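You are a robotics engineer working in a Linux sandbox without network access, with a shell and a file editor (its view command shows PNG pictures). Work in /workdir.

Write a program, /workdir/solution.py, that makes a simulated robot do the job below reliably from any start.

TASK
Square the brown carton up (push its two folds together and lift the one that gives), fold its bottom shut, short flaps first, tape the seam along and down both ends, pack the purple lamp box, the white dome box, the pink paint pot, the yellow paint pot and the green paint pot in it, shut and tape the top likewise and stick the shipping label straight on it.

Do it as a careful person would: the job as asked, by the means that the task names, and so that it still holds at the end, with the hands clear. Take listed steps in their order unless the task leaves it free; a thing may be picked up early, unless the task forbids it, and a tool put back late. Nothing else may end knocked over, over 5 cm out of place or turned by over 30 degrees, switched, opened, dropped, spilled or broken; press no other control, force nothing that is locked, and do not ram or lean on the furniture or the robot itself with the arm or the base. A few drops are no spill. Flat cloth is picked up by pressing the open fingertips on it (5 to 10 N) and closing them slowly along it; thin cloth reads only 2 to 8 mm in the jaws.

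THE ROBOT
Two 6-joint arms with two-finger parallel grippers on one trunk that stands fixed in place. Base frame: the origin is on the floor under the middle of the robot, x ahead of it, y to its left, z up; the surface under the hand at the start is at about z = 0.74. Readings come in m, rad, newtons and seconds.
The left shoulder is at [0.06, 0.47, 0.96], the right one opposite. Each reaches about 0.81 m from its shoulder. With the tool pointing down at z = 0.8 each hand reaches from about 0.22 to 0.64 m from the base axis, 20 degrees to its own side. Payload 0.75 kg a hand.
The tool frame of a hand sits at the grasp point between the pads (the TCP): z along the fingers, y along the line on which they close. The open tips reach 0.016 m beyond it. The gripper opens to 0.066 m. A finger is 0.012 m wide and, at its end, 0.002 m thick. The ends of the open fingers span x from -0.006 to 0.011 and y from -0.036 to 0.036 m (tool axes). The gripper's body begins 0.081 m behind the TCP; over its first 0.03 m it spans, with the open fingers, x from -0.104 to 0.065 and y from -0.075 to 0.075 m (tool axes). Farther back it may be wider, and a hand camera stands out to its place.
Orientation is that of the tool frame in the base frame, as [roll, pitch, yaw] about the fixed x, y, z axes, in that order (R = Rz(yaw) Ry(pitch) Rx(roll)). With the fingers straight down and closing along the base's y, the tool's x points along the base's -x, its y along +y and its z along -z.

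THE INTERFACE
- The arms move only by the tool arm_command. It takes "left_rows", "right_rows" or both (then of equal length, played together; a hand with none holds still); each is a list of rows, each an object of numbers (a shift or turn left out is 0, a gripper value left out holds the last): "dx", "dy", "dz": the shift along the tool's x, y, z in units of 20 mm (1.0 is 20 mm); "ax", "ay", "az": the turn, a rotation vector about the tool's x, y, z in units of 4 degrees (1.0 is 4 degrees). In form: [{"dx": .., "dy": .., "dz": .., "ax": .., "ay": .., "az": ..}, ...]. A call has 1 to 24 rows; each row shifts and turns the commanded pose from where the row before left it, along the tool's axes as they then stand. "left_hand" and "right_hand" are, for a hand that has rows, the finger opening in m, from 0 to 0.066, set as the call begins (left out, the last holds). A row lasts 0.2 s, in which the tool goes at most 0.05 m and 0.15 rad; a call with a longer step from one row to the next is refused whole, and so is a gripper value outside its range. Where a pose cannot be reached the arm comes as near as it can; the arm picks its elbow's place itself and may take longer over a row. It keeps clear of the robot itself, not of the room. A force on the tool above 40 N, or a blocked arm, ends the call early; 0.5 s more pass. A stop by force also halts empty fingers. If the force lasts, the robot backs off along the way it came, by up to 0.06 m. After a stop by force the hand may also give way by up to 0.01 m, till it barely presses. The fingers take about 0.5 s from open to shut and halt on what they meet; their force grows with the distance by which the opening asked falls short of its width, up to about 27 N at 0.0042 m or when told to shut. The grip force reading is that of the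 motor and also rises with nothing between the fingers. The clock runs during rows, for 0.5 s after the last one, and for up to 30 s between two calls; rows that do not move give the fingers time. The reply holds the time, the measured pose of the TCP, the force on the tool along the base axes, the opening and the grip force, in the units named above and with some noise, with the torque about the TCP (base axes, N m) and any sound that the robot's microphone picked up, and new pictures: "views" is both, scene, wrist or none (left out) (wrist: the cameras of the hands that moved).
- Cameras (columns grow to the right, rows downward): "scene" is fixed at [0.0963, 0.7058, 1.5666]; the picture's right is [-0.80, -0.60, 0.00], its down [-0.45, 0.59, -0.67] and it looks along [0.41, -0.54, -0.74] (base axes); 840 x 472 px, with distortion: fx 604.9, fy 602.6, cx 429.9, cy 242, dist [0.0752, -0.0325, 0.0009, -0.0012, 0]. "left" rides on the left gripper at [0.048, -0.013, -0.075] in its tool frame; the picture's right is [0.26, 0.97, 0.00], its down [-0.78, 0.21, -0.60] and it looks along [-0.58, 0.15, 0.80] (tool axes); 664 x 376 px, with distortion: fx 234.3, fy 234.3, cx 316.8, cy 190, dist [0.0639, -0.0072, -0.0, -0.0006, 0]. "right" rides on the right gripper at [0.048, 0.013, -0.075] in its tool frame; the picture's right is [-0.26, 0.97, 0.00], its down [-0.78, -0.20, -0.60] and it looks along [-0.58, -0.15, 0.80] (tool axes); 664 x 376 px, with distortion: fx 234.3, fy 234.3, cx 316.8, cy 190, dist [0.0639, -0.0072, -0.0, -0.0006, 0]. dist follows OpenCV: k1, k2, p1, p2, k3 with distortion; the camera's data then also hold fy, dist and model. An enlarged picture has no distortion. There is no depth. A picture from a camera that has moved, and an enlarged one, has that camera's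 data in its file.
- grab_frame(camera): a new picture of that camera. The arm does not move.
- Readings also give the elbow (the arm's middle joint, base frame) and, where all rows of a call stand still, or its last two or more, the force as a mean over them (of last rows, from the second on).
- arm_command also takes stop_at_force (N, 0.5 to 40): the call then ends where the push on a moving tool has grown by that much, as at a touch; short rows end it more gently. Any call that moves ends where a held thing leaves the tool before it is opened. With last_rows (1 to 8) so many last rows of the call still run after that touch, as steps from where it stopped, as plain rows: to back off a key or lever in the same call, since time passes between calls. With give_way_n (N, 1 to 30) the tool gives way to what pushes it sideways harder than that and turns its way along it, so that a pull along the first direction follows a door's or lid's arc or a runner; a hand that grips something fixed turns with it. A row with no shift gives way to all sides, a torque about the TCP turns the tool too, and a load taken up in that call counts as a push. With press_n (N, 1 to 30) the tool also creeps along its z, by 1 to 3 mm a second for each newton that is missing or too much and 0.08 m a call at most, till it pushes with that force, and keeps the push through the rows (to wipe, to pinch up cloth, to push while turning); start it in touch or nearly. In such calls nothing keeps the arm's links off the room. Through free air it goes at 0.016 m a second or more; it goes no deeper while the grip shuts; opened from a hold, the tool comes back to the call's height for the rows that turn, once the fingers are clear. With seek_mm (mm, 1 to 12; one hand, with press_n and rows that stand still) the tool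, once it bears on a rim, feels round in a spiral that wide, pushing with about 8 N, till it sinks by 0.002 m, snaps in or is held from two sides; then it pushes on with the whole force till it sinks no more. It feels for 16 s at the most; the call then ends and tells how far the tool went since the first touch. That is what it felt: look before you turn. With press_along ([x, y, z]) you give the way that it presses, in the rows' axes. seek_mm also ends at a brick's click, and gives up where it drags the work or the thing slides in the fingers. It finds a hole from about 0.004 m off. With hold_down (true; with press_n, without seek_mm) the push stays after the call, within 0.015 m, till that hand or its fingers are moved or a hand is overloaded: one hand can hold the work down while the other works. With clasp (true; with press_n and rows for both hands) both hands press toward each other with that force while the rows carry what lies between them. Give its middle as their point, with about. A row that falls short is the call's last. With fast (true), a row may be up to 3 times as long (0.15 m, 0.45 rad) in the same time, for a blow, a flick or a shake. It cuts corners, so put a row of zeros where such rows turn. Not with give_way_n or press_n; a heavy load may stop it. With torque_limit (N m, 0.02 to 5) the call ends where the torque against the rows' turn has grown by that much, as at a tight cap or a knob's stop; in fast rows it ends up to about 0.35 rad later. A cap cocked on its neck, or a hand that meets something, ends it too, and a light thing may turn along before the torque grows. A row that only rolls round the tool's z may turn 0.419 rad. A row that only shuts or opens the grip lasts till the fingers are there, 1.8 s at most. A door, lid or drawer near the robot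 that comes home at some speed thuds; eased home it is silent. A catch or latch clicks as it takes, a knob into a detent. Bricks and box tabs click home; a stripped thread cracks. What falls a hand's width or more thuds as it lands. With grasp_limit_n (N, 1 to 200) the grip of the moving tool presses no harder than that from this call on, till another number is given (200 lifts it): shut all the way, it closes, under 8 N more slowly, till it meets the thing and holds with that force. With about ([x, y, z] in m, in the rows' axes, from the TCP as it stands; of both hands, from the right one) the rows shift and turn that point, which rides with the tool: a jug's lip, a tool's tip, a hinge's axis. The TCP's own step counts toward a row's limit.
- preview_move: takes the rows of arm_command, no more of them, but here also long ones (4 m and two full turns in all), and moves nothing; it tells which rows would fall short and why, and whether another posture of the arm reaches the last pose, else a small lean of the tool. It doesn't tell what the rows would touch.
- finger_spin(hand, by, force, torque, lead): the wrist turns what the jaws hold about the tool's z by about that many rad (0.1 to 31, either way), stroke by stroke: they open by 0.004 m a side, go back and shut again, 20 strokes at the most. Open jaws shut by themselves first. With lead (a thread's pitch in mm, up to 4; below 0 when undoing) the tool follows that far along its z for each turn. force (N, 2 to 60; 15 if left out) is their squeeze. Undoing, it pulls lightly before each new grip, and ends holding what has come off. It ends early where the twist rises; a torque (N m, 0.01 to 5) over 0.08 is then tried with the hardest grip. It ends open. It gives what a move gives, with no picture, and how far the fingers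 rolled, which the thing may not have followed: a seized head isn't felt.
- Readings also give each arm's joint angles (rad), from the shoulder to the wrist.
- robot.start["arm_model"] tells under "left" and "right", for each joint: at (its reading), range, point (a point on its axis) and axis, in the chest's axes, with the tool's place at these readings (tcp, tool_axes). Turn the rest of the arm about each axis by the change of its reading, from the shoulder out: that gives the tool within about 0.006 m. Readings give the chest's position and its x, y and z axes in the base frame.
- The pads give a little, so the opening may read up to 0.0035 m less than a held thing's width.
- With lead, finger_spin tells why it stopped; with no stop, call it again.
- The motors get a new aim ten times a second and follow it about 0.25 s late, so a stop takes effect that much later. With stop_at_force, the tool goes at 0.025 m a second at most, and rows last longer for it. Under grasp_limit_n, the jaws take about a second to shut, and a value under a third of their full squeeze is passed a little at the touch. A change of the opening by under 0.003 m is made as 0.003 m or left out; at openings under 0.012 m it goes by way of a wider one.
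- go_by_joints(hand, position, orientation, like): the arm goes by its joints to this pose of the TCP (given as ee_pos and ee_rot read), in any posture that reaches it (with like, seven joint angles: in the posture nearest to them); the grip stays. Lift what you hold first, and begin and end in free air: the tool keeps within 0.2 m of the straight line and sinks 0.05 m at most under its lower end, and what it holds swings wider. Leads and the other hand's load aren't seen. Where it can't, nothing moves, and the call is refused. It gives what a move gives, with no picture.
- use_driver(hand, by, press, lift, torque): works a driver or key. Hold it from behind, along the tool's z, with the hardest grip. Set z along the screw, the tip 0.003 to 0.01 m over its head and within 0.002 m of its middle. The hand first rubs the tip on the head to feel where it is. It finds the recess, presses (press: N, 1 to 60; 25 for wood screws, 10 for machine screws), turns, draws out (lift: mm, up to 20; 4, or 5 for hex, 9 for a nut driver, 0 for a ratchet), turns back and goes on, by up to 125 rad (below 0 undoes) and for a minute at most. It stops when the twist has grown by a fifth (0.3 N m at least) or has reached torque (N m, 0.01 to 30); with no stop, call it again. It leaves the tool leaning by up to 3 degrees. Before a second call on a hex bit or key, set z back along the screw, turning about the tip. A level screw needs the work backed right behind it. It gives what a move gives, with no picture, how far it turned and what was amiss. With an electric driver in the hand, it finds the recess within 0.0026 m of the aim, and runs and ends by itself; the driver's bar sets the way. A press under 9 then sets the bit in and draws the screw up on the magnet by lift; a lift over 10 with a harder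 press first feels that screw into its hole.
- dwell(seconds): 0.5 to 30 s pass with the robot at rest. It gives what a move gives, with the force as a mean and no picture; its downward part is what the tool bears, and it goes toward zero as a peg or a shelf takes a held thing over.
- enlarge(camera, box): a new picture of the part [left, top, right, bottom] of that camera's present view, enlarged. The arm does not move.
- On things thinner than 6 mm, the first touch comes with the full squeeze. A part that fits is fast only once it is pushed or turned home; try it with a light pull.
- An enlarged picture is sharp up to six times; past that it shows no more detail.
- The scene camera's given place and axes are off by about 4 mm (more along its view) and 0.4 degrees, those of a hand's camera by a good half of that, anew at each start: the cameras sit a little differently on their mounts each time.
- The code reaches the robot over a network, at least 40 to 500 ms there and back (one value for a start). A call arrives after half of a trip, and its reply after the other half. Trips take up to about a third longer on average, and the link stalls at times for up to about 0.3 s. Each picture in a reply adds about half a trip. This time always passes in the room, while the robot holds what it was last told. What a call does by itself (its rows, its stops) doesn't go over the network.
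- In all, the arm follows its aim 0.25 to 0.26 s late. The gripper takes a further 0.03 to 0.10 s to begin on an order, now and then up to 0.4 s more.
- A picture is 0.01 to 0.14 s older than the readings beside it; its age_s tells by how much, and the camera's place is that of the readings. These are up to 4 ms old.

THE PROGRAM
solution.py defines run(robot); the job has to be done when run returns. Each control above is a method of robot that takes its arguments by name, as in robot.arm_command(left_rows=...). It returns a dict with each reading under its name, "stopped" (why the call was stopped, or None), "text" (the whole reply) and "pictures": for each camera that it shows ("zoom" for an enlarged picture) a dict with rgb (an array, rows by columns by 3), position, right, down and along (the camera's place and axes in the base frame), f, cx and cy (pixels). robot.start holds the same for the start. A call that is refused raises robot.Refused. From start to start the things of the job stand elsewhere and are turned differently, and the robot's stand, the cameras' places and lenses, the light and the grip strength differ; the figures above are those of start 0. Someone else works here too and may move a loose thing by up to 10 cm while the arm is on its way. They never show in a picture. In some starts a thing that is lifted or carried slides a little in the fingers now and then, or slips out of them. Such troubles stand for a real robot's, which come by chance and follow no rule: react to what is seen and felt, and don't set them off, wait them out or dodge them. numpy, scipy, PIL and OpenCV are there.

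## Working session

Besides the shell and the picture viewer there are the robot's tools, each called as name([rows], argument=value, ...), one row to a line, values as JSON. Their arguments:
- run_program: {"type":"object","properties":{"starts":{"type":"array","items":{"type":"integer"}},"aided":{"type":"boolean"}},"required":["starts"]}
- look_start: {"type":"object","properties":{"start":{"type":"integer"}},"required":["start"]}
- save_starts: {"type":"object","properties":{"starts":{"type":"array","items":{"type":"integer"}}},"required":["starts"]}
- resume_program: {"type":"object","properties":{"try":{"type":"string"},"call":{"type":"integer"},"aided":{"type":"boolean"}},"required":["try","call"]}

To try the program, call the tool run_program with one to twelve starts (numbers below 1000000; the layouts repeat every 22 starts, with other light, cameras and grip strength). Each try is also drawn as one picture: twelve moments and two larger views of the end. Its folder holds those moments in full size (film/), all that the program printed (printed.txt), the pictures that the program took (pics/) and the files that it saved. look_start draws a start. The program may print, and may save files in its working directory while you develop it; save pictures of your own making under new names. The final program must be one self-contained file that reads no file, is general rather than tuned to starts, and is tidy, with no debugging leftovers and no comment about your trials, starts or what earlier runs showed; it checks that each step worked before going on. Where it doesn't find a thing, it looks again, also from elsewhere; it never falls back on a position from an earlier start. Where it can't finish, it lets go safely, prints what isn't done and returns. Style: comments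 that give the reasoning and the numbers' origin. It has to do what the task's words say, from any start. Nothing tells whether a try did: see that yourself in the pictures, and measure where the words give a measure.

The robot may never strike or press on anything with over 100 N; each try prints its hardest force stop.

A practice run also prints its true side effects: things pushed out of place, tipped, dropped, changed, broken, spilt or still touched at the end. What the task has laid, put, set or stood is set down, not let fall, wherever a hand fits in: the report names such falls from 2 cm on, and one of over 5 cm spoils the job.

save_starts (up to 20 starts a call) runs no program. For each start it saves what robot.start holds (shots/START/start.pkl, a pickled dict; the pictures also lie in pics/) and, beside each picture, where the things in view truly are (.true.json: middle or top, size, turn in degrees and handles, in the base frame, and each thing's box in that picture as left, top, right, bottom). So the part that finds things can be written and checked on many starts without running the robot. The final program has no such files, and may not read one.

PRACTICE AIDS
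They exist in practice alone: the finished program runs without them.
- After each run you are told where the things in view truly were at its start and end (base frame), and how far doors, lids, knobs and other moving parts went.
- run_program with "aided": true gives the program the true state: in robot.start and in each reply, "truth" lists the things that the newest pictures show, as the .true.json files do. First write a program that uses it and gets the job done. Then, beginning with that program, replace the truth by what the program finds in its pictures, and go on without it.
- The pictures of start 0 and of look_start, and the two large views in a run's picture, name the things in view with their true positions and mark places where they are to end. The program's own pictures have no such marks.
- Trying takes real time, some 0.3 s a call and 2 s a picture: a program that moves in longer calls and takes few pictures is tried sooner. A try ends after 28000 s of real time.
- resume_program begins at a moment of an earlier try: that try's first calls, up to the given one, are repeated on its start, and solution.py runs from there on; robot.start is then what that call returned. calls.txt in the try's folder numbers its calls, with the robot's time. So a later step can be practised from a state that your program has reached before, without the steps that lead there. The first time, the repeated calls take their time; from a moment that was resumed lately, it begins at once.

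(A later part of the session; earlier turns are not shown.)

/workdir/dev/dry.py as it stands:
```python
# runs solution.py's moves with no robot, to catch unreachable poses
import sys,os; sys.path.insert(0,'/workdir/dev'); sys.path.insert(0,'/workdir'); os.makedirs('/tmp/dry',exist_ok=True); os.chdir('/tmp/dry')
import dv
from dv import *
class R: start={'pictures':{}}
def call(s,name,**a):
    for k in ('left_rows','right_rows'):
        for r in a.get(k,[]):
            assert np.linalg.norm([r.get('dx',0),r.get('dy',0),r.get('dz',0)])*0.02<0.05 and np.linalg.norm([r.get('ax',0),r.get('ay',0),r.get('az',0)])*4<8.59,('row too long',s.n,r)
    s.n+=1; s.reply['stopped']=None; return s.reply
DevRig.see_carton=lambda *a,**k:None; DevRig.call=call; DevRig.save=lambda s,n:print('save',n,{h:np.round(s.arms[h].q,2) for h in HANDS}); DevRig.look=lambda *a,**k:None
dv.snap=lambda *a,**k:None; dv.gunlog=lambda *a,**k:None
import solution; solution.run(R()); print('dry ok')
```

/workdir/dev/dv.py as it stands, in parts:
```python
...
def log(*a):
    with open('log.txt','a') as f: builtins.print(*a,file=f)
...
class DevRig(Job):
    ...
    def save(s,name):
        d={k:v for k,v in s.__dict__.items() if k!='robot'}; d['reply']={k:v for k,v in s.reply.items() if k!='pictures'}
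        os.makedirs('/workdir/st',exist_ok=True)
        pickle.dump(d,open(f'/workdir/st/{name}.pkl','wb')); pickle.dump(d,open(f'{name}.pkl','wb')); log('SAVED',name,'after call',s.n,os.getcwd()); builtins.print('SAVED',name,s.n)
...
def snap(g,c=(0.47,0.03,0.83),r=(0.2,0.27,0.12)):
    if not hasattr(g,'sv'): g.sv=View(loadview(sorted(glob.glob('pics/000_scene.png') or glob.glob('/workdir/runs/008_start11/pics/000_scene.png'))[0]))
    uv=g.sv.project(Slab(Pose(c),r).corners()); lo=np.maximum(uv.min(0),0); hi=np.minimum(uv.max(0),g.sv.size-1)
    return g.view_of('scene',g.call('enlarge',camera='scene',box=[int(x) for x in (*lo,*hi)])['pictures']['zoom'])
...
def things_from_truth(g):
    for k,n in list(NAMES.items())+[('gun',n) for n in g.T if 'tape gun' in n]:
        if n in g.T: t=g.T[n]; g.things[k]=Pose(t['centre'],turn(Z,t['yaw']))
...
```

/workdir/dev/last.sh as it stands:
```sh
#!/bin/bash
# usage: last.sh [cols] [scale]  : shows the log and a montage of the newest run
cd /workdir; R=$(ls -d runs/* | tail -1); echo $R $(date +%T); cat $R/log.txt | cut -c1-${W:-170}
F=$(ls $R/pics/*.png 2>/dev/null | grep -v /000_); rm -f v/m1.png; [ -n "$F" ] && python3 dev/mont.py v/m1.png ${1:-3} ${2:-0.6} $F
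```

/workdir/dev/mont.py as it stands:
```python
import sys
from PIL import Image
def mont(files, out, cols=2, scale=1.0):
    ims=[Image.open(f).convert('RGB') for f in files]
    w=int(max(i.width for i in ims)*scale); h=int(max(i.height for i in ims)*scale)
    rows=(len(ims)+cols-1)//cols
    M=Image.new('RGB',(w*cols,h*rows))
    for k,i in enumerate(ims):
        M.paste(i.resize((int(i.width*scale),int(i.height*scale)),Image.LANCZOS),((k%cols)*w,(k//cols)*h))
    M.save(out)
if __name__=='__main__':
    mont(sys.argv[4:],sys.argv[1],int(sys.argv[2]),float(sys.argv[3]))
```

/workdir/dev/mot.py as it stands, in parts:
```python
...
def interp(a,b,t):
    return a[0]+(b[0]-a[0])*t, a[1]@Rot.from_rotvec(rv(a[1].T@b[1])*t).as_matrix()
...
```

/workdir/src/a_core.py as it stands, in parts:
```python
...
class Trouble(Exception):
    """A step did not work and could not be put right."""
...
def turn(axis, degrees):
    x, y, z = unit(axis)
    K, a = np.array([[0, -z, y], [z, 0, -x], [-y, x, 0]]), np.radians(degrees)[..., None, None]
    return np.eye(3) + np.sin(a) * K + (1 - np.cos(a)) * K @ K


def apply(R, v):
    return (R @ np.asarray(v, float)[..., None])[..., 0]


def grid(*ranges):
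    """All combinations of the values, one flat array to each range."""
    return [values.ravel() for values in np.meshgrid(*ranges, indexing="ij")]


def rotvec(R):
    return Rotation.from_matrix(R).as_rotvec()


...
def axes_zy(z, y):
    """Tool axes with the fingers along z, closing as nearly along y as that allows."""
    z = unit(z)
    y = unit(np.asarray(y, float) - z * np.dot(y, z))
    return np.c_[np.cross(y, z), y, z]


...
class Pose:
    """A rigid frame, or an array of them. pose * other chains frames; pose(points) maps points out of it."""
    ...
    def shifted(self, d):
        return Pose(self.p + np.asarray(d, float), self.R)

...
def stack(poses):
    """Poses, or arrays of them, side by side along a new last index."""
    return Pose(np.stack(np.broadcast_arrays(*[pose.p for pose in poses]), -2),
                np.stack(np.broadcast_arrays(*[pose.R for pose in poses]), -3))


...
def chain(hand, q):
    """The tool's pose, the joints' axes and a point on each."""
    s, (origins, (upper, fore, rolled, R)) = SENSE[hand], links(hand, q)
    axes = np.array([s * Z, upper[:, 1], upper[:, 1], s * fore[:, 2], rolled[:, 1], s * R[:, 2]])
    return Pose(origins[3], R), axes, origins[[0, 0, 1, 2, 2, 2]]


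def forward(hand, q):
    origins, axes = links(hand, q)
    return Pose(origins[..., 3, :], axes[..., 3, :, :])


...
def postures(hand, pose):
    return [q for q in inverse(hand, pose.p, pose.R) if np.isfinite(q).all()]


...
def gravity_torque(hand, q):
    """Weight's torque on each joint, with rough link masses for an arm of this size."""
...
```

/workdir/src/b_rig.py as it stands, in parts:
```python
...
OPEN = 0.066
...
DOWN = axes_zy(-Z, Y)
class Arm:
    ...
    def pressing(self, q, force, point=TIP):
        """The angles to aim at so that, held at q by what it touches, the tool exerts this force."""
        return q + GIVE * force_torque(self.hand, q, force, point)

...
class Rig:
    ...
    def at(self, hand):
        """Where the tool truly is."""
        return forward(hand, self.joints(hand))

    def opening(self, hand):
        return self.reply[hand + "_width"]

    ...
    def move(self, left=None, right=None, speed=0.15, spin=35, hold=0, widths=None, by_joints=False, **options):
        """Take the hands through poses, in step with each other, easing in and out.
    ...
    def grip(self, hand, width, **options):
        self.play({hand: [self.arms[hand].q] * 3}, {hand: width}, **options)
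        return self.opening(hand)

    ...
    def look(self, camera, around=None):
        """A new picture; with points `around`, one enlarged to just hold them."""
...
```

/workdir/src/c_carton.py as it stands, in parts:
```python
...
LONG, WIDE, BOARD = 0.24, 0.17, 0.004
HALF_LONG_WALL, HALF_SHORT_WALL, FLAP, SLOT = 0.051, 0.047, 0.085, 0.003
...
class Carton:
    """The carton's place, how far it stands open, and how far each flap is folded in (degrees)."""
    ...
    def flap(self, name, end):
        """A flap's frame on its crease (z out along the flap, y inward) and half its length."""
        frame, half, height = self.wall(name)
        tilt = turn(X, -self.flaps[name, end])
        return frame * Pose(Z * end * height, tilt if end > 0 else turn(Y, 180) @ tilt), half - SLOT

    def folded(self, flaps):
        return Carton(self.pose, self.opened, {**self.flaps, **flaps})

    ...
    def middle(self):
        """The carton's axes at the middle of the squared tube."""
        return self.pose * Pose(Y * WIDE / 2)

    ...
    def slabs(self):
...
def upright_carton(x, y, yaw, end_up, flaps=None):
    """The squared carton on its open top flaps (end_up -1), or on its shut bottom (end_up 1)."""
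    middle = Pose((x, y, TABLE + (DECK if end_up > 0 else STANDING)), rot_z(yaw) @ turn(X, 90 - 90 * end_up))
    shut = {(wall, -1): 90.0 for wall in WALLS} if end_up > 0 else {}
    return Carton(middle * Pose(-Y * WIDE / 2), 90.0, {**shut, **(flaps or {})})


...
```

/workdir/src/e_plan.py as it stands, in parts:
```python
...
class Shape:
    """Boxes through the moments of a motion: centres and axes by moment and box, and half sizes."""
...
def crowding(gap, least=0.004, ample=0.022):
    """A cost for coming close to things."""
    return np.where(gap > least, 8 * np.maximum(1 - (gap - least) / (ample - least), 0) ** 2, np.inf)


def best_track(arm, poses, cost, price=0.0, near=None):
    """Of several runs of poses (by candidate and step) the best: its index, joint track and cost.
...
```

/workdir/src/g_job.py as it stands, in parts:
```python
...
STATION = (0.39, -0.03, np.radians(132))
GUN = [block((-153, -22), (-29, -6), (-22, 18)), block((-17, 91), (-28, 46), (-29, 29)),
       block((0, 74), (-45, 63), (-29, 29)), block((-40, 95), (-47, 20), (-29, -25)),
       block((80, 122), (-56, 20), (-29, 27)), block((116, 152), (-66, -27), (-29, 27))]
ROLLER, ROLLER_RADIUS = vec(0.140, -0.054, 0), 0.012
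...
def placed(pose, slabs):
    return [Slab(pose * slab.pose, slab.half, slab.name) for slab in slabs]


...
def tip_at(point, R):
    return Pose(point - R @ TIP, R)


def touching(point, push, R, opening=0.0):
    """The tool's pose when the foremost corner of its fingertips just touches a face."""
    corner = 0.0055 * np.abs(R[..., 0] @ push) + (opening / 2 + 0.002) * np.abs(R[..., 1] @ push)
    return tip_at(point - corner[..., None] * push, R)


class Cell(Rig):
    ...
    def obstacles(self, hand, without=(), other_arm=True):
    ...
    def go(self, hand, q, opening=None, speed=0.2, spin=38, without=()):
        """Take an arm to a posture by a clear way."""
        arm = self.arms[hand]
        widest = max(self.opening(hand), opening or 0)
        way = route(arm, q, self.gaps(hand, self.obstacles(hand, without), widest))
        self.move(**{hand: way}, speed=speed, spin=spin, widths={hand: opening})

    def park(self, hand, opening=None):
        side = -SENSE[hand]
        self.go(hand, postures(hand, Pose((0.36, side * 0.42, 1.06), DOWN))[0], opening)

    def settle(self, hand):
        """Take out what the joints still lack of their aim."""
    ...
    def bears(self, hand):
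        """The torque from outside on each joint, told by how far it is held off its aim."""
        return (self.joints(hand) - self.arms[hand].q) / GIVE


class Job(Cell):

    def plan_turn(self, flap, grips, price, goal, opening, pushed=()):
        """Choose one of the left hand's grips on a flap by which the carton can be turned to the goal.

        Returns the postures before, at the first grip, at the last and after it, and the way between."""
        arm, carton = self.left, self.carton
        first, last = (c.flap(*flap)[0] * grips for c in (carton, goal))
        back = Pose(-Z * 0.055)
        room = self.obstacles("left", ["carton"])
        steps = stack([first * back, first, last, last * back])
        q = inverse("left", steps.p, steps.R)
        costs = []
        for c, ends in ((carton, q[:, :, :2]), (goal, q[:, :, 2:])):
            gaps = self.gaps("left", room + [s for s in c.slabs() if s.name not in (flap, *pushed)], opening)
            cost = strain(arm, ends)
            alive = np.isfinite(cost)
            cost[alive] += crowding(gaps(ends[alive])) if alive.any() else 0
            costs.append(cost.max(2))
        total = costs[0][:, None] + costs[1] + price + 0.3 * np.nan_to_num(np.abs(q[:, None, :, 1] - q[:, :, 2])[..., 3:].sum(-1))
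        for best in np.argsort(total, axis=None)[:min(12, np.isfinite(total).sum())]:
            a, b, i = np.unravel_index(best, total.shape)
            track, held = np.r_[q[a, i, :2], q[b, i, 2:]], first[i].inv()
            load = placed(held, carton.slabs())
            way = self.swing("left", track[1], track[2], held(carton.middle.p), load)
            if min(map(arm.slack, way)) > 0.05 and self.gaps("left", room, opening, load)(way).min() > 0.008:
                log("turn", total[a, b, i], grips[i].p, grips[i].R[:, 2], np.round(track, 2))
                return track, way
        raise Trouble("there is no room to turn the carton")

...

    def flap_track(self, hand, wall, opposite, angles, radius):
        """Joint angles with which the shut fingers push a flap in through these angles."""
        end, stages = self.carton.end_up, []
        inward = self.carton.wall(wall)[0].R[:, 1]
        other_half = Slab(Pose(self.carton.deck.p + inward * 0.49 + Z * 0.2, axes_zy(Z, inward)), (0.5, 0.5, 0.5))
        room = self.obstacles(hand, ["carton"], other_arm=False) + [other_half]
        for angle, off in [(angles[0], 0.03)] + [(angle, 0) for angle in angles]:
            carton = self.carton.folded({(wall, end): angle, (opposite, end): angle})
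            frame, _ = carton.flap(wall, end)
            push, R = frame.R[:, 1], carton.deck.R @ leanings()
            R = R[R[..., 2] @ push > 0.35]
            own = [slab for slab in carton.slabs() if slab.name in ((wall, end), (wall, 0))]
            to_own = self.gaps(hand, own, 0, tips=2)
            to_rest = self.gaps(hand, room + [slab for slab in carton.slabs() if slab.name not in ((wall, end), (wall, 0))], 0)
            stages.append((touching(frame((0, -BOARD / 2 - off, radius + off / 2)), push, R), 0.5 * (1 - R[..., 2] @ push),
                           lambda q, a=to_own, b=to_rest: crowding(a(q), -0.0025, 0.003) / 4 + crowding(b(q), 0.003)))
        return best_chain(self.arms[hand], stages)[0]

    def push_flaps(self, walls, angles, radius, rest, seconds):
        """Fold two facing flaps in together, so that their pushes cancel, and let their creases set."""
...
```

View /workdir/runs/049_start11/film.png

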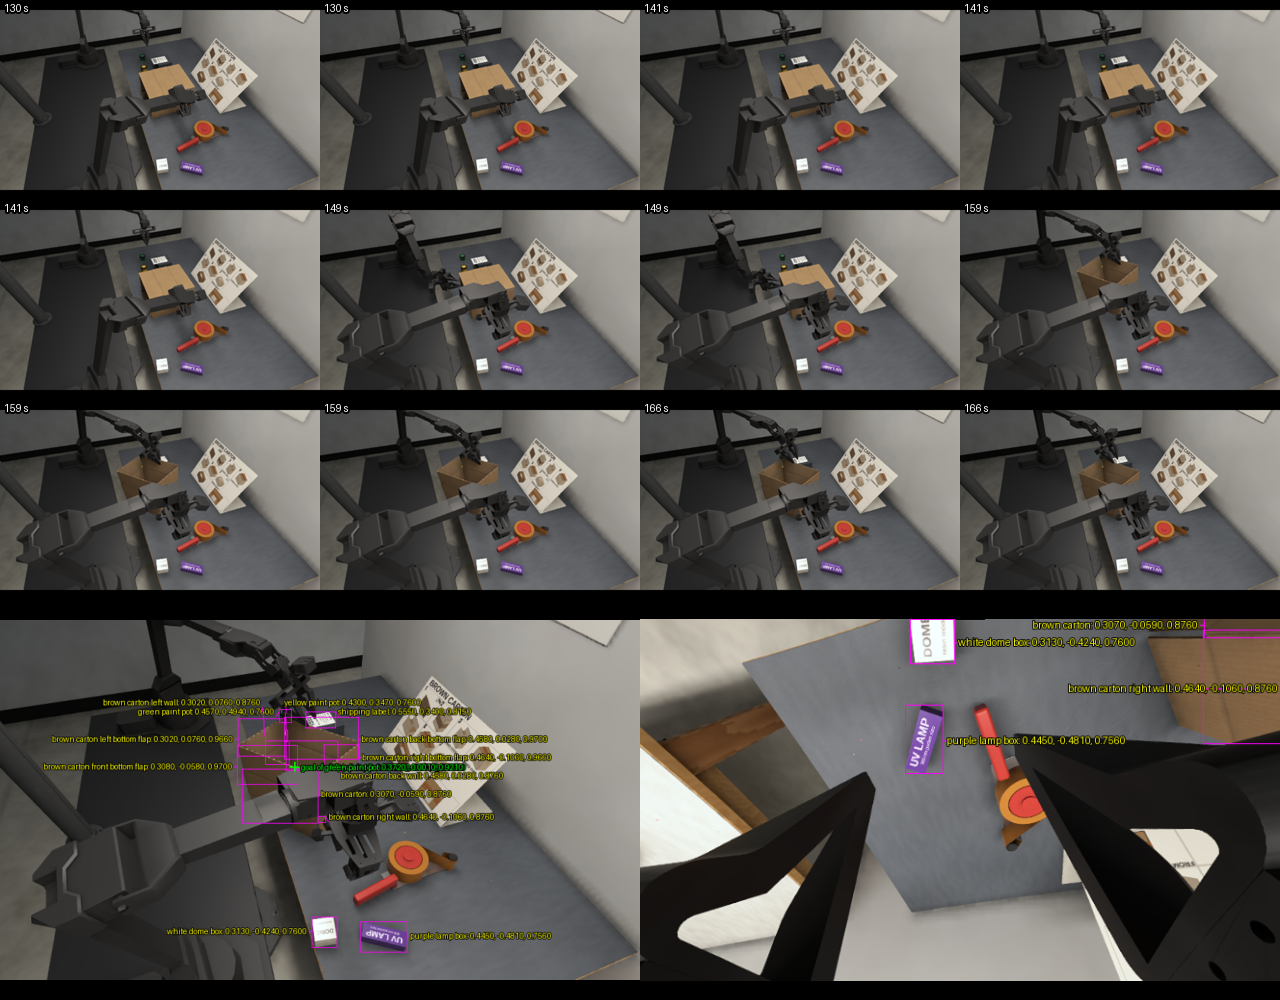

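```bash
cd /workdir; cat > /tmp/g.py <<'E'
import sys; sys.path.insert(0,'/workdir/dev')
from dv import *
import os; os.chdir('/tmp/dry')
class R: start={'pictures':{}}
g=DevRig(R(),'/workdir/st/sq91.pkl')
g.carton=Carton(Pose([0.483,-0.003,0.829],LYING)*Pose(-Y*WIDE/2),91); things_from_truth(g)
g.right.q=postures('right', Pose((0.36, -0.42, 1.06), DOWN))[0]
goal = upright_carton(*STATION, -1)
along, slant, roll = grid([-0.03, -0.015, 0, 0.015, 0.03], np.arange(-60, 61, 10), [0, 180])
grips = tip_at(np.outer(along, X) + Z * (FLAP - 0.028), turn(Y, slant) @ DOWN @ turn(Z, roll))
track, way = g.plan_turn(('back', -1), grips, 20 * np.abs(along) + (slant / 60) ** 2, goal, 0.04)
H=forward('left',track[1]).inv()*g.carton.middle
for q in way[::2]:
    P=forward('left',q)*H; print(np.round(P.p,3),np.round(P.R[2],2),np.round(q,2))
E
python3 /tmp/g.py
```

```text
[ 0.483 -0.003  0.861] [-0.04  1.    0.02] [ 1.17  0.54  2.    0.54 -1.08 -1.85]
[ 0.473 -0.006  0.893] [-0.18  0.97 -0.15] [ 1.12  0.36  2.05  0.49 -0.9  -1.65]
[ 0.464 -0.009  0.922] [-0.3   0.91 -0.3 ] [ 1.05  0.22  2.06  0.43 -0.71 -1.46]
[ 0.454 -0.012  0.942] [-0.39  0.81 -0.44] [ 1.    0.13  2.03  0.37 -0.53 -1.26]
[ 0.445 -0.015  0.955] [-0.44  0.7  -0.56] [ 0.94  0.08  1.97  0.31 -0.34 -1.07]
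[ 0.435 -0.018  0.962] [-0.46  0.57 -0.68] [ 0.9   0.07  1.88  0.26 -0.15 -0.87]
[ 0.426 -0.021  0.962] [-0.43  0.43 -0.79] [ 0.86  0.09  1.78  0.2   0.03 -0.68]
[ 0.416 -0.025  0.954] [-0.37  0.29 -0.88] [ 0.84  0.14  1.67  0.14  0.22 -0.48]
[ 0.406 -0.028  0.939] [-0.26  0.16 -0.95] [ 0.84  0.22  1.54  0.08  0.4  -0.29]
[ 0.397 -0.031  0.918] [-0.13  0.04 -0.99] [ 0.84  0.31  1.42  0.02  0.59 -0.09]
```

```bash
cd /workdir; python3 - <<'E'
s=open('src/g_job.py').read()
a=s.index('    def plan_turn'); b=s.index('    def flap_track')
s=s[:a]+'''    def turning_way(self, goal, haste, count=13):
        """Poses of the carton's middle as it is turned over its long axis and swung to the goal."""
        a, b = self.carton.middle, goal.middle
        swing = np.degrees(np.arctan2(np.cross(a.R[:, 0], b.R[:, 0])[2], a.R[:, 0] @ b.R[:, 0]))
        pitch = np.degrees(rotvec(a.R.T @ turn(Z, -swing) @ b.R)[0])
        corners = a.inv()(np.concatenate([slab.corners() for slab in self.carton.slabs()]))
        way = []
        for t in np.linspace(0, 1, count):
            R = turn(Z, swing * t ** haste) @ a.R @ turn(X, pitch * t)
            # A hanging tube shears shut if its long axis dips by a few degrees; the other way it stays square.
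            R = turn(np.cross(R[:, 0], Z), 8 * np.sin(np.pi * t)) @ R
            p = a.p + (b.p - a.p) * t
            way.append(Pose((p[0], p[1], TABLE + 0.02 - (corners @ R[2]).min()), R))
        return [a] + way + [b]

    def plan_turn(self, flap, grips, price, goal, opening, pushed=()):
        """The left hand's track, by the best of these grips on a flap, that turns the carton to the goal."""
        carton, back = self.carton, Pose(-Z * 0.055)
        held = carton.middle.inv() * carton.flap(*flap)[0] * grips
        room = self.obstacles("left", ["carton"])
        on_way = self.gaps("left", room, opening)
        before, after = (self.gaps("left", room + [s for s in c.slabs() if s.name not in (flap, *pushed)], opening)
                         for c in (carton, goal))
        found = []
        for haste in (1, 0.5, 2):
            way = self.turning_way(goal, haste)
            sweep = Shape.of(*[placed(pose * carton.middle.inv(), carton.slabs()) for pose in way])
            gap = sweep.gaps(Shape.of(room[1:])).min()
            steps = [way[0] * held * back] + [pose * held for pose in way] + [goal.middle * held * back]
            gaps = [before] * 2 + [on_way] * (len(steps) - 4) + [after] * 2
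            try:
                found.append(best_track(self.left, stack(steps), lambda q, k: crowding(gaps[k](q)), price + crowding(gap)))
            except Trouble:
                pass
        if not found:
            raise Trouble("there is no room to turn the carton")
        i, track, cost = min(found, key=lambda f: f[2])
        log("turn", cost, grips[i].p, grips[i].R[:, 2], np.round(track[::2], 2))
        return track

    def turn_carton(self, track, goal, opening):
        arm, poses = self.left, [forward("left", q) for q in track]
        self.grip("left", 0.0)
        self.note("pinched")
        arm.weight = (1.5, poses[1].inv()(self.carton.middle.p))
        self.move(left=poses[2:-2], speed=0.1, spin=25)
        self.note("turned")
        arm.weight = (0.0, TIP)
        self.move(left=poses[-2].shifted(-0.001 * Z), speed=0.04)
        self.note("down")
        self.grip("left", opening)
        self.move(left=poses[-1], speed=0.1)
        self.carton = goal

    def stand_up(self, wall, end):
        """Pinch the upper flap of the lying tube and stand the tube up at the station, that end up."""
        goal = upright_carton(*STATION, end)
        along, slant, roll = grid([-0.03, -0.015, 0, 0.015, 0.03], np.arange(-60, 61, 10), [0, 180])
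        grips = tip_at(np.outer(along, X) + Z * (FLAP - 0.028), turn(Y, slant) @ DOWN @ turn(Z, roll))
        track = self.plan_turn((wall, end), grips, 20 * np.abs(along) + (slant / 60) ** 2, goal, 0.04)
        self.go("left", track[0], 0.04)
        self.move(left=forward("left", track[1]), speed=0.08)
        self.turn_carton(track, goal, 0.04)

'''+s[b:]
open('src/g_job.py','w').write(s)
s=open('src/c_carton.py').read()
s=s.replace('''        """The carton's axes at the middle of the squared tube."""
        return self.pose * Pose(Y * WIDE / 2)''','''        """The carton's axes at the middle of the tube."""
        return self.pose * Pose(turn(Z, -self.opened) @ -X * WIDE / 2)''')
open('src/c_carton.py','w').write(s)
E
cp solution.py /tmp/s1.py; rm -f /tmp/dry/log.txt; python3 dev/dry.py; head -10 /tmp/dry/log.txt
cat > solution.py <<'E'
import sys; sys.path.insert(0,'/workdir/dev')
from dv import *
def run(robot):
    g=DevRig(robot,'/workdir/runs/049_start11/stood.pkl'); g.see_carton()
    g.push_flaps(("left", "right"), (-5, 20, 45, 70, 90, 105), 0.05, 60, 1); g.note('after'); g.see_carton()
E
python3 dev/dry.py
```

```text
save stood {'left': array([ 0.84,  0.27,  1.43, -0.01,  0.74,  0.01]), 'right': array([ 0.17, -0.18,  1.77,  0.  ,  1.55,  0.17])}
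save roof {'left': array([ 0.61,  0.6 ,  1.13,  1.04,  1.22, -1.03]), 'right': array([ 1.01,  0.07,  1.77, -0.3 ,  0.65,  2.03])}
dry ok
turn 1.1511187726772025 [-0.0082 -0.      0.0721] [-0.6428  0.     -0.766 ] [[ 1.25  0.54  2.17 -2.55  1.2   1.33]
 [ 1.17  0.56  1.98 -2.58  1.04  1.27]
 [ 1.16  0.34  1.83 -2.14  0.56  0.89]
 [ 1.13  0.34  1.5  -1.05  0.5  -0.08]
 [ 1.08  0.45  1.11 -0.5   0.8  -0.45]
 [ 1.    0.57  0.83 -0.28  1.05 -0.41]
 [ 0.92  0.55  0.91 -0.13  1.02 -0.22]
 [ 0.84  0.41  1.3  -0.    0.74  0.01]
 [ 0.84  0.27  1.43 -0.01  0.74  0.01]]
[pinched] n=55 t=140.6
dry ok
```

resume_program(try="049_start11", call=60, aided=true)

```text
start 11: the program ran to its end; ended at 188 s after 5 calls; force stops 0; side effects: parcel left bottom is still touched; parcel front bottom is still touched; picture: runs/050_start11/film.png
truly, at the start (base frame, m): brown carton middle [0.48, 0.085, 0.742], turned -90.0 degrees; purple lamp box middle [0.445, -0.481, 0.756], turned 147.0 degrees; brown carton inside top [0.435, 0.085, 0.828], turned -90.0 degrees; white dome box middle [0.313, -0.424, 0.76], turned 169.0 degrees; pink paint pot middle [0.404, 0.252, 0.76], turned 4.0 degrees; yellow paint pot middle [0.43, 0.347, 0.76], turned -136.0 degrees; green paint pot middle [0.457, 0.494, 0.76], turned -67.0 degrees; shipping label middle [0.555, 0.34, 0.815], turned -90.0 degrees; brown carton back bottom flap middle [0.386, -0.085, 0.752], turned to 0.0 degrees (shut 90.0, open 0.0); brown carton left bottom flap middle [0.39, 0.12, 0.749], turned to 0.0 degrees (shut 90.0, open 0.0); label feeder middle [0.581, 0.34, 0.777], turned -90.0 degrees; brown carton right bottom flap middle [0.39, -0.12, 0.745], turned to -0.0 degrees (shut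 90.0, open 0.0); brown carton left wall middle [0.48, 0.12, 0.749], turned to 2.0 degrees (shut 90.0, open 0.0); brown carton front bottom flap middle [0.386, 0.085, 0.742], turned to 0.0 degrees (shut 90.0, open 0.0); brown carton back wall middle [0.48, -0.085, 0.752], turned to 178.0 degrees (shut 90.0, open 0.0); brown carton right wall middle [0.48, -0.12, 0.745], turned to 2.0 degrees (shut 90.0, open 0.0)
truly, at the end (base frame, m): brown carton middle [0.332, -0.078, 0.876], turned 1.0 degrees; purple lamp box middle [0.445, -0.481, 0.756], turned 147.0 degrees; white dome box middle [0.313, -0.424, 0.76], turned 169.0 degrees; pink paint pot middle [0.404, 0.252, 0.76], turned 4.0 degrees; yellow paint pot middle [0.43, 0.347, 0.76], turned -136.0 degrees; green paint pot middle [0.457, 0.494, 0.76], turned -67.0 degrees; shipping label middle [0.555, 0.34, 0.815], turned -90.0 degrees; brown carton left bottom flap middle [0.267, -0.014, 0.966], turned to 1.8 degrees (shut 90.0, open 0.0); brown carton right bottom flap middle [0.508, -0.011, 0.966], turned to 1.0 degrees (shut 90.0, open 0.0); brown carton front bottom flap middle [0.332, -0.078, 0.97], turned to -0.0 degrees (shut 90.0, open 0.0); brown carton back bottom flap middle [0.443, 0.055, 0.97], turned to -0.8 degrees (shut 90.0, open 0.0); brown carton left wall middle [0.266, -0.013, 0.877], turned to 47.9 degrees (shut 90.0, open 0.0); brown carton right wall middle [0.509, -0.011, 0.876], turned to 47.9 degrees (shut 90.0, open 0.0); brown carton back wall middle [0.443, 0.054, 0.877], turned to 132.1 degrees (shut 90.0, open 0.0); brown carton left top flap middle [0.266, -0.013, 0.787], turned to -0.0 degrees (shut 90.0, open 0.0); brown carton right top flap middle [0.509, -0.011, 0.787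], turned to -0.0 degrees (shut 90.0, open 0.0)
truly, parts that move: brown carton back bottom flap turns from 90 (shut) to 0 (open) degrees: 0 at the start, -2.3 to 1.2 on the way, -0.8 at the end; brown carton left bottom flap turns from 90 (shut) to 0 (open) degrees: 0 at the start, 0 to 1.8 on the way, 1.8 at the end; brown carton right bottom flap turns from 90 (shut) to 0 (open) degrees: -0 at the start, -0 to 1.2 on the way, 1 at the end; brown carton left wall turns from 90 (shut) to 0 (open) degrees: 2 at the start, 2 to 90.7 on the way, 47.9 at the end; brown carton front bottom flap turns from 90 (shut) to 0 (open) degrees: 0 at the start, -0.6 to 0.2 on the way, -0 at the end; brown carton back wall turns from 90 (shut) to 0 (open) degrees: 178 at the start, 89.3 to 178 on the way, 132.1 at the end; brown carton right wall turns from 90 (shut) to 0 (open) degrees: 2 at the start, 2 to 90.7 on the way, 47.9 at the end; brown carton right top flap turns from 90 (shut) to 0 (open) degrees: -0 at the start, -0 to -0 on the way, -0 at the end
```

```bash
cd /workdir; W=200 dev/last.sh 2 0.8 | sed 's/ q=.*//'; cp /tmp/s1.py solution.py
```

```text
runs/050_start11 08:18:16
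   truth carton [ 0.3828 -0.0152  0.8763] x [-0.668  0.744 -0.   ] z [-0. -0. -1.] 77.6
[pushed] n=63 t=182.7
   l p=[0.321 0.037 0.935] e=[0 1 3] a=[-0.3 -0.2 -0.1] F=[-2  2  7] w=0.0 eq=[-0.1 -0.6  0.2  0.2 -0.  -0.3]
   r p=[ 0.447 -0.065  0.94 ] e=[2 1 9] a=[ 1.1  0.1 -0.8] F=[ 6  0 14] w=0.0 eq=[-0.3 -0.5 -0.5  0.9  0.1  0.5]
   CARTON  n=63: c=[0.323, -0.061, 0.876] yaw=1.0 tilt=90 Bb=-1 Fb=-1 Lb=2 Rb=1 Lt=-0 Bw=146 Lw=34 Rw=34
[after] n=65 t=187.8
   l p=[0.311 0.052 1.012] e=[-1  0 -2] a=[ 0.4 -0.   0.1] F=[ 0  0 -4] w=0.0 eq=[ 0.2  0.2  0.  -0.6  0.1  0.6]
   r p=[ 0.457 -0.09   1.01 ] e=[ 2 -3 -3] a=[-0.2  0.  -0.3] F=[-1  0 -3] w=0.0 eq=[-0.4 -0.1  0.6 -0.  -0.2 -0.4]
   CARTON  n=65: c=[0.332, -0.078, 0.876] yaw=1.0 tilt=90 Bb=-1 Fb=-0 Lb=2 Rb=1 Lt=-0 Bw=132 Lw=48 Rw=48
   truth carton [ 0.3874 -0.0119  0.8764] x [-1.    -0.02   0.001] z [-0.001  0.001 -1.   ] 47.9
```

resume_program(try="019_start11", call=49, aided=true)

```text
start 11: the program ran to its end; ended at 267 s after 29 calls; force stops 0; side effects: none; picture: runs/051_start11/film.png
truly, at the start (base frame, m): brown carton middle [0.48, 0.085, 0.742], turned -90.0 degrees; purple lamp box middle [0.445, -0.481, 0.756], turned 147.0 degrees; brown carton inside top [0.435, 0.085, 0.828], turned -90.0 degrees; white dome box middle [0.313, -0.424, 0.76], turned 169.0 degrees; pink paint pot middle [0.404, 0.252, 0.76], turned 4.0 degrees; yellow paint pot middle [0.43, 0.347, 0.76], turned -136.0 degrees; green paint pot middle [0.457, 0.494, 0.76], turned -67.0 degrees; shipping label middle [0.555, 0.34, 0.815], turned -90.0 degrees; brown carton back bottom flap middle [0.386, -0.085, 0.752], turned to 0.0 degrees (shut 90.0, open 0.0); brown carton left bottom flap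 middle [0.39, 0.12, 0.749], turned to 0.0 degrees (shut 90.0, open 0.0); label feeder middle [0.581, 0.34, 0.777], turned -90.0 degrees; brown carton right bottom flap middle [0.39, -0.12, 0.745], turned to -0.0 degrees (shut 90.0, open 0.0); brown carton left wall middle [0.48, 0.12, 0.749], turned to 2.0 degrees (shut 90.0, open 0.0); brown carton front bottom flap middle [0.386, 0.085, 0.742], turned to 0.0 degrees (shut 90.0, open 0.0); brown carton back wall middle [0.48, -0.085, 0.752], turned to 178.0 degrees (shut 90.0, open 0.0); brown carton right wall middle [0.48, -0.12, 0.745], turned to 2.0 degrees (shut 90.0, open 0.0)
truly, at the end (base frame, m): brown carton middle [0.327, -0.082, 0.876], turned -47.0 degrees; purple lamp box middle [0.445, -0.481, 0.756], turned 147.0 degrees; white dome box middle [0.313, -0.424, 0.76], turned 169.0 degrees; pink paint pot middle [0.404, 0.252, 0.76], turned 4.0 degrees; yellow paint pot middle [0.43, 0.347, 0.76], turned -136.0 degrees; green paint pot middle [0.457, 0.494, 0.76], turned -67.0 degrees; shipping label middle [0.555, 0.34, 0.815], turned -90.0 degrees; brown carton front bottom flap middle [0.353, -0.058, 0.953], turned to 53.4 degrees (shut 90.0, open 0.0); brown carton back bottom flap middle [0.434, 0.009, 0.954], turned to 51.3 degrees (shut 90.0, open 0.0); brown carton left bottom flap middle [0.338, 0.032, 0.924], turned to 88.9 degrees (shut 90.0, open 0.0); brown carton right bottom flap middle [0.448, -0.081, 0.923], turned to 90.3 degrees (shut 90.0, open 0.0); brown carton back wall middle [0.458, 0.032, 0.876], turned to 92.1 degrees (shut 90.0, open 0.0); brown carton left wall middle [0.31, 0.064, 0.876], turned to 87.9 degrees (shut 90.0, open 0.0); brown carton right wall middle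 [0.476, -0.114, 0.876], turned to 87.9 degrees (shut 90.0, open 0.0); brown carton front top flap middle [0.328, -0.081, 0.783], turned to 2.0 degrees (shut 90.0, open 0.0); brown carton right top flap middle [0.476, -0.114, 0.787], turned to -0.0 degrees (shut 90.0, open 0.0)
truly, parts that move: brown carton back bottom flap turns from 90 (shut) to 0 (open) degrees: 0 at the start, -2.5 to 87.1 on the way, 51.3 at the end; brown carton left bottom flap turns from 90 (shut) to 0 (open) degrees: 0 at the start, 0 to 146.2 on the way, 88.9 at the end; brown carton right bottom flap turns from 90 (shut) to 0 (open) degrees: -0 at the start, -0 to 148.4 on the way, 90.3 at the end; brown carton left wall turns from 90 (shut) to 0 (open) degrees: 2 at the start, 2 to 90.7 on the way, 87.9 at the end; brown carton front bottom flap turns from 90 (shut) to 0 (open) degrees: 0 at the start, 0 to 90.3 on the way, 53.4 at the end; brown carton back wall turns from 90 (shut) to 0 (open) degrees: 178 at the start, 89.3 to 178 on the way, 92.1 at the end; brown carton right wall turns from 90 (shut) to 0 (open) degrees: 2 at the start, 2 to 90.7 on the way, 87.9 at the end; brown carton right top flap turns from 90 (shut) to 0 (open) degrees: -0 at the start, -0 to -0 on the way, -0 at the end
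SAVED stood 61
SAVED roof 78
```

```bash
cd /workdir; W=200 dev/last.sh 2 0.8 | sed 's/ q=.*//' | grep -v '^ \['
```

```text
runs/051_start11 08:21:45
   truth carton [ 0.4828 -0.0027  0.8286] x [-0.007  1.    -0.001] z [ 1.     0.007 -0.001] 90.7
turn 1.158781122883831 [-0.0082 -0.      0.0721] [-0.6428  0.     -0.766 ] [[ 1.26  0.54  2.16 -2.53  1.2   1.32]
[pinched] n=55 t=157.2
   l p=[ 0.361 -0.01   0.914] e=[ 1  1 -2] a=[ 0.5 -0.1  0.2] F=[-1  4  3] w=0.0024 eq=[-0.1  0.1  0.   0.1 -0.1 -0.4]
   r p=[ 0.358 -0.424  1.058] e=[-2 -4 -2] a=[-0.1  0.6 -0.2] F=[2 1 0] w=0.0661 eq=[-0.6 -0.   0.5 -0.   0.1 -0.4]
   CARTON  n=55: c=[0.483, -0.004, 0.742] yaw=-90.0 tilt=0 Bb=1 Fb=0 Lb=-0 Rb=-0 Bt=0 Bw=90 Lw=90 Rw=90
[turned] n=57 t=165.1
   l p=[0.46  0.024 1.02 ] e=[1 1 1] a=[-0.2  0.   0.2] F=[ 6 -7  0] w=0.0024 eq=[-0.1 -0.2  0.1  0.1 -0.1  0.1]
   r p=[ 0.358 -0.424  1.059] e=[-2 -4 -1] a=[-0.1  0.3 -0.2] F=[ 2  0 -1] w=0.0661 eq=[-0.6 -0.3  0.5 -0.   0.1 -0.4]
   CARTON  n=57: c=[0.331, -0.085, 0.888] yaw=-48.0 tilt=87 Bb=-2 Fb=0 Lb=-0 Rb=-0 Bt=0 Bw=90 Lw=90 Rw=90
[down] n=58 t=166.7
   l p=[0.461 0.024 1.   ] e=[1 1 2] a=[0.1 0.1 0.2] F=[ 2 -1  5] w=0.0024 eq=[-0.1  0.  -0.5 -0.   0.6  0. ]
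   r p=[ 0.358 -0.424  1.059] e=[-2 -4 -1] a=[-0.1  0.3 -0.2] F=[2 0 0] w=0.0661 eq=[-0.6 -0.3  0.5 -0.   0.1 -0.4]
   CARTON  n=58: c=[0.328, -0.085, 0.876] yaw=-48.0 tilt=90 Bb=0 Fb=0 Lb=-0 Rb=-0 Bt=0 Bw=91 Lw=89 Rw=89
[stood] n=60 t=170.7
   l p=[0.437 0.05  1.043] e=[1 0 2] a=[-0.   0.4  0.2] F=[ 5 -6  0] w=0.0403 eq=[-0.2  0.1 -0.6  0.3  0.8  0. ]
   r p=[ 0.358 -0.424  1.059] e=[-2 -4 -1] a=[-0.1  0.3 -0.2] F=[2 0 0] w=0.0661 eq=[-0.6 -0.3  0.6 -0.   0.1 -0.4]
   CARTON  n=60: c=[0.328, -0.085, 0.876] yaw=-48.0 tilt=90 Bb=0 Fb=0 Lb=-0 Rb=-0 Bt=0 Bw=91 Lw=89 Rw=89
   truth carton [ 0.3926 -0.0275  0.8763] x [-0.673  0.74   0.   ] z [-0.001 -0.    -1.   ] 89.4
SAVED stood after call 61 /workdir/runs/051_start11
[pushed] n=65 t=195.3
   l p=[0.33  0.042 0.905] e=[ 3 -1  6] a=[-1.  -0.8  0.4] F=[ 5 -7  1] w=0.0 eq=[-0.2 -0.7  0.  -0.2 -0.6  0.2]
   r p=[ 0.454 -0.095  0.899] e=[-4  4  1] a=[0.7 0.1 0.6] F=[-8 -3  2] w=0.0 eq=[ 0.4 -0.5  0.6  0.6 -0.5 -0.3]
   CARTON  n=65: c=[0.328, -0.082, 0.876] yaw=-47.0 tilt=90 Fb=0 Lb=146 Rb=146 Lt=-0 Rt=-0 Bw=92 Lw=88 Rw=88
[short] n=68 t=218.2
   l p=[0.327 0.036 0.993] e=[-3  0 -1] a=[ 0.3  0.2 -0.2] F=[ 0  0 -4] w=0.0 eq=[ 0.3 -0.1  0.2 -0.1  0.3  0.2]
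   r p=[ 0.448 -0.1    0.99 ] e=[ 0 -3 -3] a=[-0.1 -0.1 -0. ] F=[ 0  0 -3] w=0.0 eq=[-0.2 -0.2  0.9 -0.1 -0.3 -0.7]
   CARTON  n=68: c=[0.327, -0.083, 0.876] yaw=-47.0 tilt=90 Bb=0 Fb=0 Lb=89 Rb=90 Rt=-0 Bw=92 Lw=88 Rw=88
   truth carton [ 0.3921 -0.0262  0.8762] x [-0.681  0.732 -0.002] z [ 0.    -0.002 -1.   ] 88.1
[pushed] n=75 t=247.9
   l p=[0.424 0.002 0.95 ] e=[7 4 9] a=[-0.7 -0.6  0.9] F=[-4  7  5] w=0.0 eq=[-0.8 -0.9 -0.1  0.1  0.   0.1]
   r p=[ 0.365 -0.052  0.94 ] e=[-1  1  4] a=[ 0.7 -0.2  0. ] F=[-2 -1  7] w=0.0 eq=[ 0.1 -0.6  0.3  0.  -0.4  0.2]
   CARTON  n=75: c=[0.329, -0.081, 0.876] yaw=-47.0 tilt=90 Bb=86 Fb=90 Lb=90 Rb=90 Ft=1 Bw=92 Lw=88 Rw=88
[long] n=77 t=266.7
   l p=[0.435 0.017 1.024] e=[1 2 0] a=[ 0.2 -0.1  0.1] F=[-1  0 -3] w=0.0 eq=[-0.1 -0.2  0.3 -0.3  0.  -0. ]
   r p=[ 0.351 -0.068  1.021] e=[-1 -2 -2] a=[-0.2  0.3 -0. ] F=[ 0  0 -3] w=0.0 eq=[-0.1 -0.2  0.5  0.2 -0.1 -0.1]
   CARTON  n=77: c=[0.327, -0.082, 0.876] yaw=-47.0 tilt=90 Bb=51 Fb=53 Lb=89 Rb=90 Ft=2 Bw=92 Lw=88 Rw=88
   truth carton [ 0.3928 -0.0249  0.8762] x [-0.683  0.731  0.   ] z [-0.002 -0.001 -1.   ] 87.9
SAVED roof after call 78 /workdir/runs/051_start11
```

```bash
cd /workdir
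cat > dev/give.py <<'E'
import sys; sys.path.insert(0,'/workdir/dev')
from dv import *
rows=[]
for f in glob.glob('/workdir/runs/*/rec.pkl'):
    with open(f,'rb') as fh:
        while True:
            try: rows+=pickle.load(fh)
            except EOFError: break
E,T,G,D,A,W=[],[],[],[],[],[]
for h,qc,q,aim,drive,w,F,M,n in rows:
    if qc is None or abs(q[4])<0.3: continue
    P,ax,pt=chain(h,q); tau=(ax*np.cross(P.p-pt,F)).sum(1)+ax@np.array(M)
    E.append(q-qc); T.append(tau); G.append(gravity_torque(h,q)); D.append(drive); A.append(q-aim); W.append(w[0])
E,T,G,D,A=map(np.array,(E,T,G,D,A)); print(len(E))
for j in range(6):
    X_=np.c_[np.degrees(E[:,j]),G[:,j],np.ones(len(E))]; c=np.linalg.lstsq(X_,T[:,j],rcond=None)[0]
    print(j+1,'deg/Nm',round(1/c[0],3),'grav',round(c[1],2),'const',round(c[2],2),'res',round(np.std(X_@c-T[:,j]),3),'of',round(np.std(T[:,j]),3),' miss deg',round(np.degrees(np.median(np.abs(A[:,j]))),2))
E
python3 dev/give.py
```

```text
82
1 deg/Nm 1.221 grav 0.0 const 0.09 res 0.614 of 0.659  miss deg 0.18
2 deg/Nm 1.094 grav -0.14 const -0.6 res 1.302 of 1.607  miss deg 0.22
3 deg/Nm 0.542 grav 0.18 const -1.81 res 0.9 of 1.398  miss deg 0.4
4 deg/Nm 2.045 grav 0.13 const 0.02 res 0.229 of 0.277  miss deg 0.16
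5 deg/Nm 43.827 grav -0.05 const -0.33 res 0.733 of 0.733  miss deg 0.18
6 deg/Nm 21.195 grav 0.0 const 0.01 res 0.037 of 0.042  miss deg 0.34
```

```bash
cd /workdir; sed -i 's/^GIVE = .*/GIVE = np.radians(vec(0.3, 0.21, 0.09, 0.3, 0.3, 4.5))       # how far a joint yields to 1 N m from outside/' src/b_rig.py
cat >> src/g_job.py <<'E'

    def hold_down(self, places, along, force, clear_of=None, height=0.075):
        """Press the left hand's open fingertips, set in the direction `along`, on the best of these places of the deck."""
        deck, arm = self.carton.deck, self.left
        place, lean, roll = grid(np.arange(len(places)), np.arange(-50, 51, 10), [0, 180])
        R = deck.R @ turn(along, lean) @ axes_zy(-Z, along) @ turn(Z, roll)
        poses = touching(deck(np.array(places)[place]), -Z, R, OPEN)
        shut = self.carton.folded({(wall, self.carton.end_up): 90 for wall in WALLS})
        to_carton = self.gaps("left", shut.slabs(), OPEN, tips=3)
        to_rest = self.gaps("left", self.obstacles("left", ["carton"], other_arm=False) + (clear_of or []), OPEN)
        _, (above, on), cost = best_track(arm, stack([poses.shifted(Z * height), poses]),
                                          lambda q, k: crowding(to_rest(q)) + crowding(to_carton(q), 0, 0.004), np.abs(lean) / 50)
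        log("hold", cost, places[place[_]], lean[_], roll[_], on)
        self.go("left", above, OPEN)
        self.move(left=forward("left", on), speed=0.05)
        self.move(left=arm.pressing(on, -Z * force), speed=0.03, hold=1)
        self.carton = shut

    def gun_on_deck(self, x, z, pitch):
        """The gun's pose with its roller's axis at x, z of the deck and its nose `pitch` degrees up."""
        R = turn(Y, pitch) @ np.c_[-X, Z, Y]
        return self.carton.deck * Pose(np.stack(np.broadcast_arrays(x, 0 * x, z), -1) - R @ ROLLER, R)

    def tape_line(self, tail=0.05, step=0.008):
        """The roller's way up one end, along the seam and down the other: x, z, its push's angle and the gun's pitch."""
        corner, radius = vec(0.117, -0.007), 0.007 + ROLLER_RADIUS
        half = [(x, corner[1] + radius, 0) for x in np.arange(step, corner[0], step * 2)]
        half += [(*(corner + radius * vec(np.sin(a), np.cos(a))), np.degrees(a)) for a in np.linspace(0, np.pi / 2, 6)]
        half += [(corner[0] + radius, z, 90) for z in np.linspace(corner[1], -tail, 6)[1:]]
        x, z, angle = np.r_[np.array(half)[::-1] * [-1, 1, -1], half].T
        length = np.sign(x) * (np.minimum(np.abs(x), corner[0]) + np.radians(np.abs(angle)) * radius + np.maximum(corner[1] - z, 0))
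        return x, z, angle, np.interp(length, (-0.19, -0.147, -0.117, 0, 0.117, 0.147, 0.19), (-122, -118, -100, -78, -54, -34, -28))

    def take_gun(self):
        arm, gun = self.right, self.things["gun"]
        held = tip_at(vec(-0.034, -0.017, -0.019), turn(Y, -12) @ DOWN @ turn(Z, 180))
        skew = np.arange(-18, 19, 3)
        grips = gun * (Pose(vec(-0.034, -0.017, 0), turn(Z, skew)) * Pose(vec(0.034, 0.017, 0)) * held)
        gaps = self.gaps("right", self.obstacles("right", ["gun"])[1:], 0.05)
        i, (above, on, _), cost = best_track(arm, stack([grips * Pose(-Z * 0.08), grips, grips.shifted(Z * 0.06)]),
                                             lambda q, k: crowding(gaps(q)), (skew / 12) ** 2, near=arm.q - [0, 0, 0, 0, 0, 2])
        log("gun", skew[i], cost, on)
        self.go("right", above, 0.05)
        self.move(right=grips[i], speed=0.08)
        self.grip("right", 0.0)
        self.gun_home, self.gun_held = self.things.pop("gun"), held.inv()
        arm.load, arm.weight = placed(self.gun_held, GUN), (4.3, self.gun_held((0.015, -0.003, -0.002)))
        self.move(right=grips[i].shifted(Z * 0.06), speed=0.05)
E
cat > solution.py <<'E'
import sys; sys.path.insert(0,'/workdir/dev')
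from dv import *
def roll(g,tag):
    G=g.carton.deck.inv()*g.at('right')*g.gun_held
    t=g.T['red tape gun']; c=g.at('right').inv()(t['centre'])
    log(f"  {tag} n={g.n} roller={np.round(G(ROLLER)*1000,1)} pitch={np.degrees(np.arctan2(G.R[2,0],-G.R[0,0])):.0f} tau={np.round(g.bears('right'),2)} gunc={np.round((c-g.gun_held.p)*1000)} w={g.opening('right')} C={g.T['brown carton']['centre']} {g.T['brown carton']['yaw']}")
def run(robot):
    g=DevRig(robot,'/workdir/runs/051_start11/roof.pkl'); arm=g.right
    g.park('right'); g.park('left')
    g.hold_down([(0.085,0,0)],Y,11); g.note('held'); g.see_carton()
    g.take_gun(); roll(g,'lift')
    x,z,ang,pitch=g.tape_line(); H=g.gun_held.inv()
    P=g.gun_on_deck(x,z,pitch)*H; pre=g.gun_on_deck(x[0]-0.025,z[0],pitch[0])*H
    gaps=g.gaps('right',g.obstacles('right',other_arm=False),0.022,arm.load[:4])
    _,Q,cost=best_track(arm,stack([pre]+[P[i] for i in range(len(x))])[None],lambda q,k:crowding(gaps(q),0.0)); log(cost,Q[::6])
    g.go('right',Q[0],speed=0.12,spin=25); roll(g,'pre'); g.settle('right'); roll(g,'settled'); g.save('pre'); Q=Q[1:]
    n=-apply(g.carton.deck.R,np.c_[np.sin(np.radians(ang)),0*ang,np.cos(np.radians(ang))]); tip=g.gun_held(ROLLER)
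    A=lambda i,f: arm.pressing(Q[i],n[i]*f,tip)
    g.move(right=Q[0],speed=0.03); roll(g,'touch')
    for f in (2,4,6): g.move(right=A(0,f),speed=0.03,hold=1); roll(g,f)
    snap(g,(0.47,-0.11,0.92),(0.1,0.1,0.1))
    for a,b in ((1,3),(3,6),(6,11),(11,17)):
        g.move(right=[A(i,6) for i in range(a,b)],speed=0.025,spin=15); roll(g,b)
    g.note('half'); snap(g,(0.47,-0.11,0.92),(0.1,0.1,0.1)); g.look('left'); g.save('half')
E
rm -f /tmp/dry/log.txt; python3 dev/dry.py; grep -v '^   [lrC]' /tmp/dry/log.txt | head -14 | cut -c1-150
```

```text
save pre {'left': array([ 1.02,  0.48,  1.32, -0.03,  1.2 ,  0.21]), 'right': array([ 0.21,  0.38,  1.79, -1.12, -0.72,  1.43])}
save half {'left': array([ 1.02,  0.48,  1.32, -0.03,  1.2 ,  0.21]), 'right': array([ 0.94,  0.07,  1.82,  1.19, -0.22, -1.27])}
dry ok
hold 0.2079340853591659 (0.085, 0, 0) 10 180 [ 1.0166  0.4582  1.3111 -0.034   1.2011  0.2069]
[held] n=84 t=266.7
gun -9 1.3075184869485577 [ 0.2577  0.6107  1.7426 -0.0895  0.5866 -2.8318]
  lift n=89 roller=[175.9   9.7  89.5] pitch=-171 tau=[ 143.97 -110.05   22.71  -38.93  -16.23   61.75] gunc=[-380. -167.  171.] w=0.0 C=[0.327, -0.08
1.16566391058632 [[ 0.2133  0.3781  1.7853 -1.1188 -0.7237  1.4297]
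 [ 0.2945  0.2399  1.7967 -1.1884 -0.5933  1.5008]
 [ 0.552   0.0685  1.8322 -1.1025 -0.2497  1.1767]
 [ 1.0099  0.0744  1.7901  1.3214 -0.3001 -1.434 ]
 [ 1.392   0.329   1.4815  1.5793 -0.7313 -1.9493]
 [ 1.5767  0.6662  1.1184  1.5856 -0.9783 -2.3175]
 [ 1.6114  0.8381  1.0696  1.489  -1.0426 -2.3297]]
  pre n=91 roller=[175.9   9.7  89.5] pitch=-171 tau=[152.45 -81.46 -17.01 160.62 262.12   7.24] gunc=[-380. -167.  171.] w=0.0 C=[0.327, -0.082, 0.87
  settled n=94 roller=[175.9   9.7  89.5] pitch=-171 tau=[152.45 -81.46 -17.01 160.62 262.12   7.24] gunc=[-380. -167.  171.] w=0.0 C=[0.327, -0.082, 
  touch n=95 roller=[175.9   9.7  89.5] pitch=-171 tau=[142.27 -72.46 -51.77 146.01 256.65   8.02] gunc=[-380. -167.  171.] w=0.0 C=[0.327, -0.082, 0.
```

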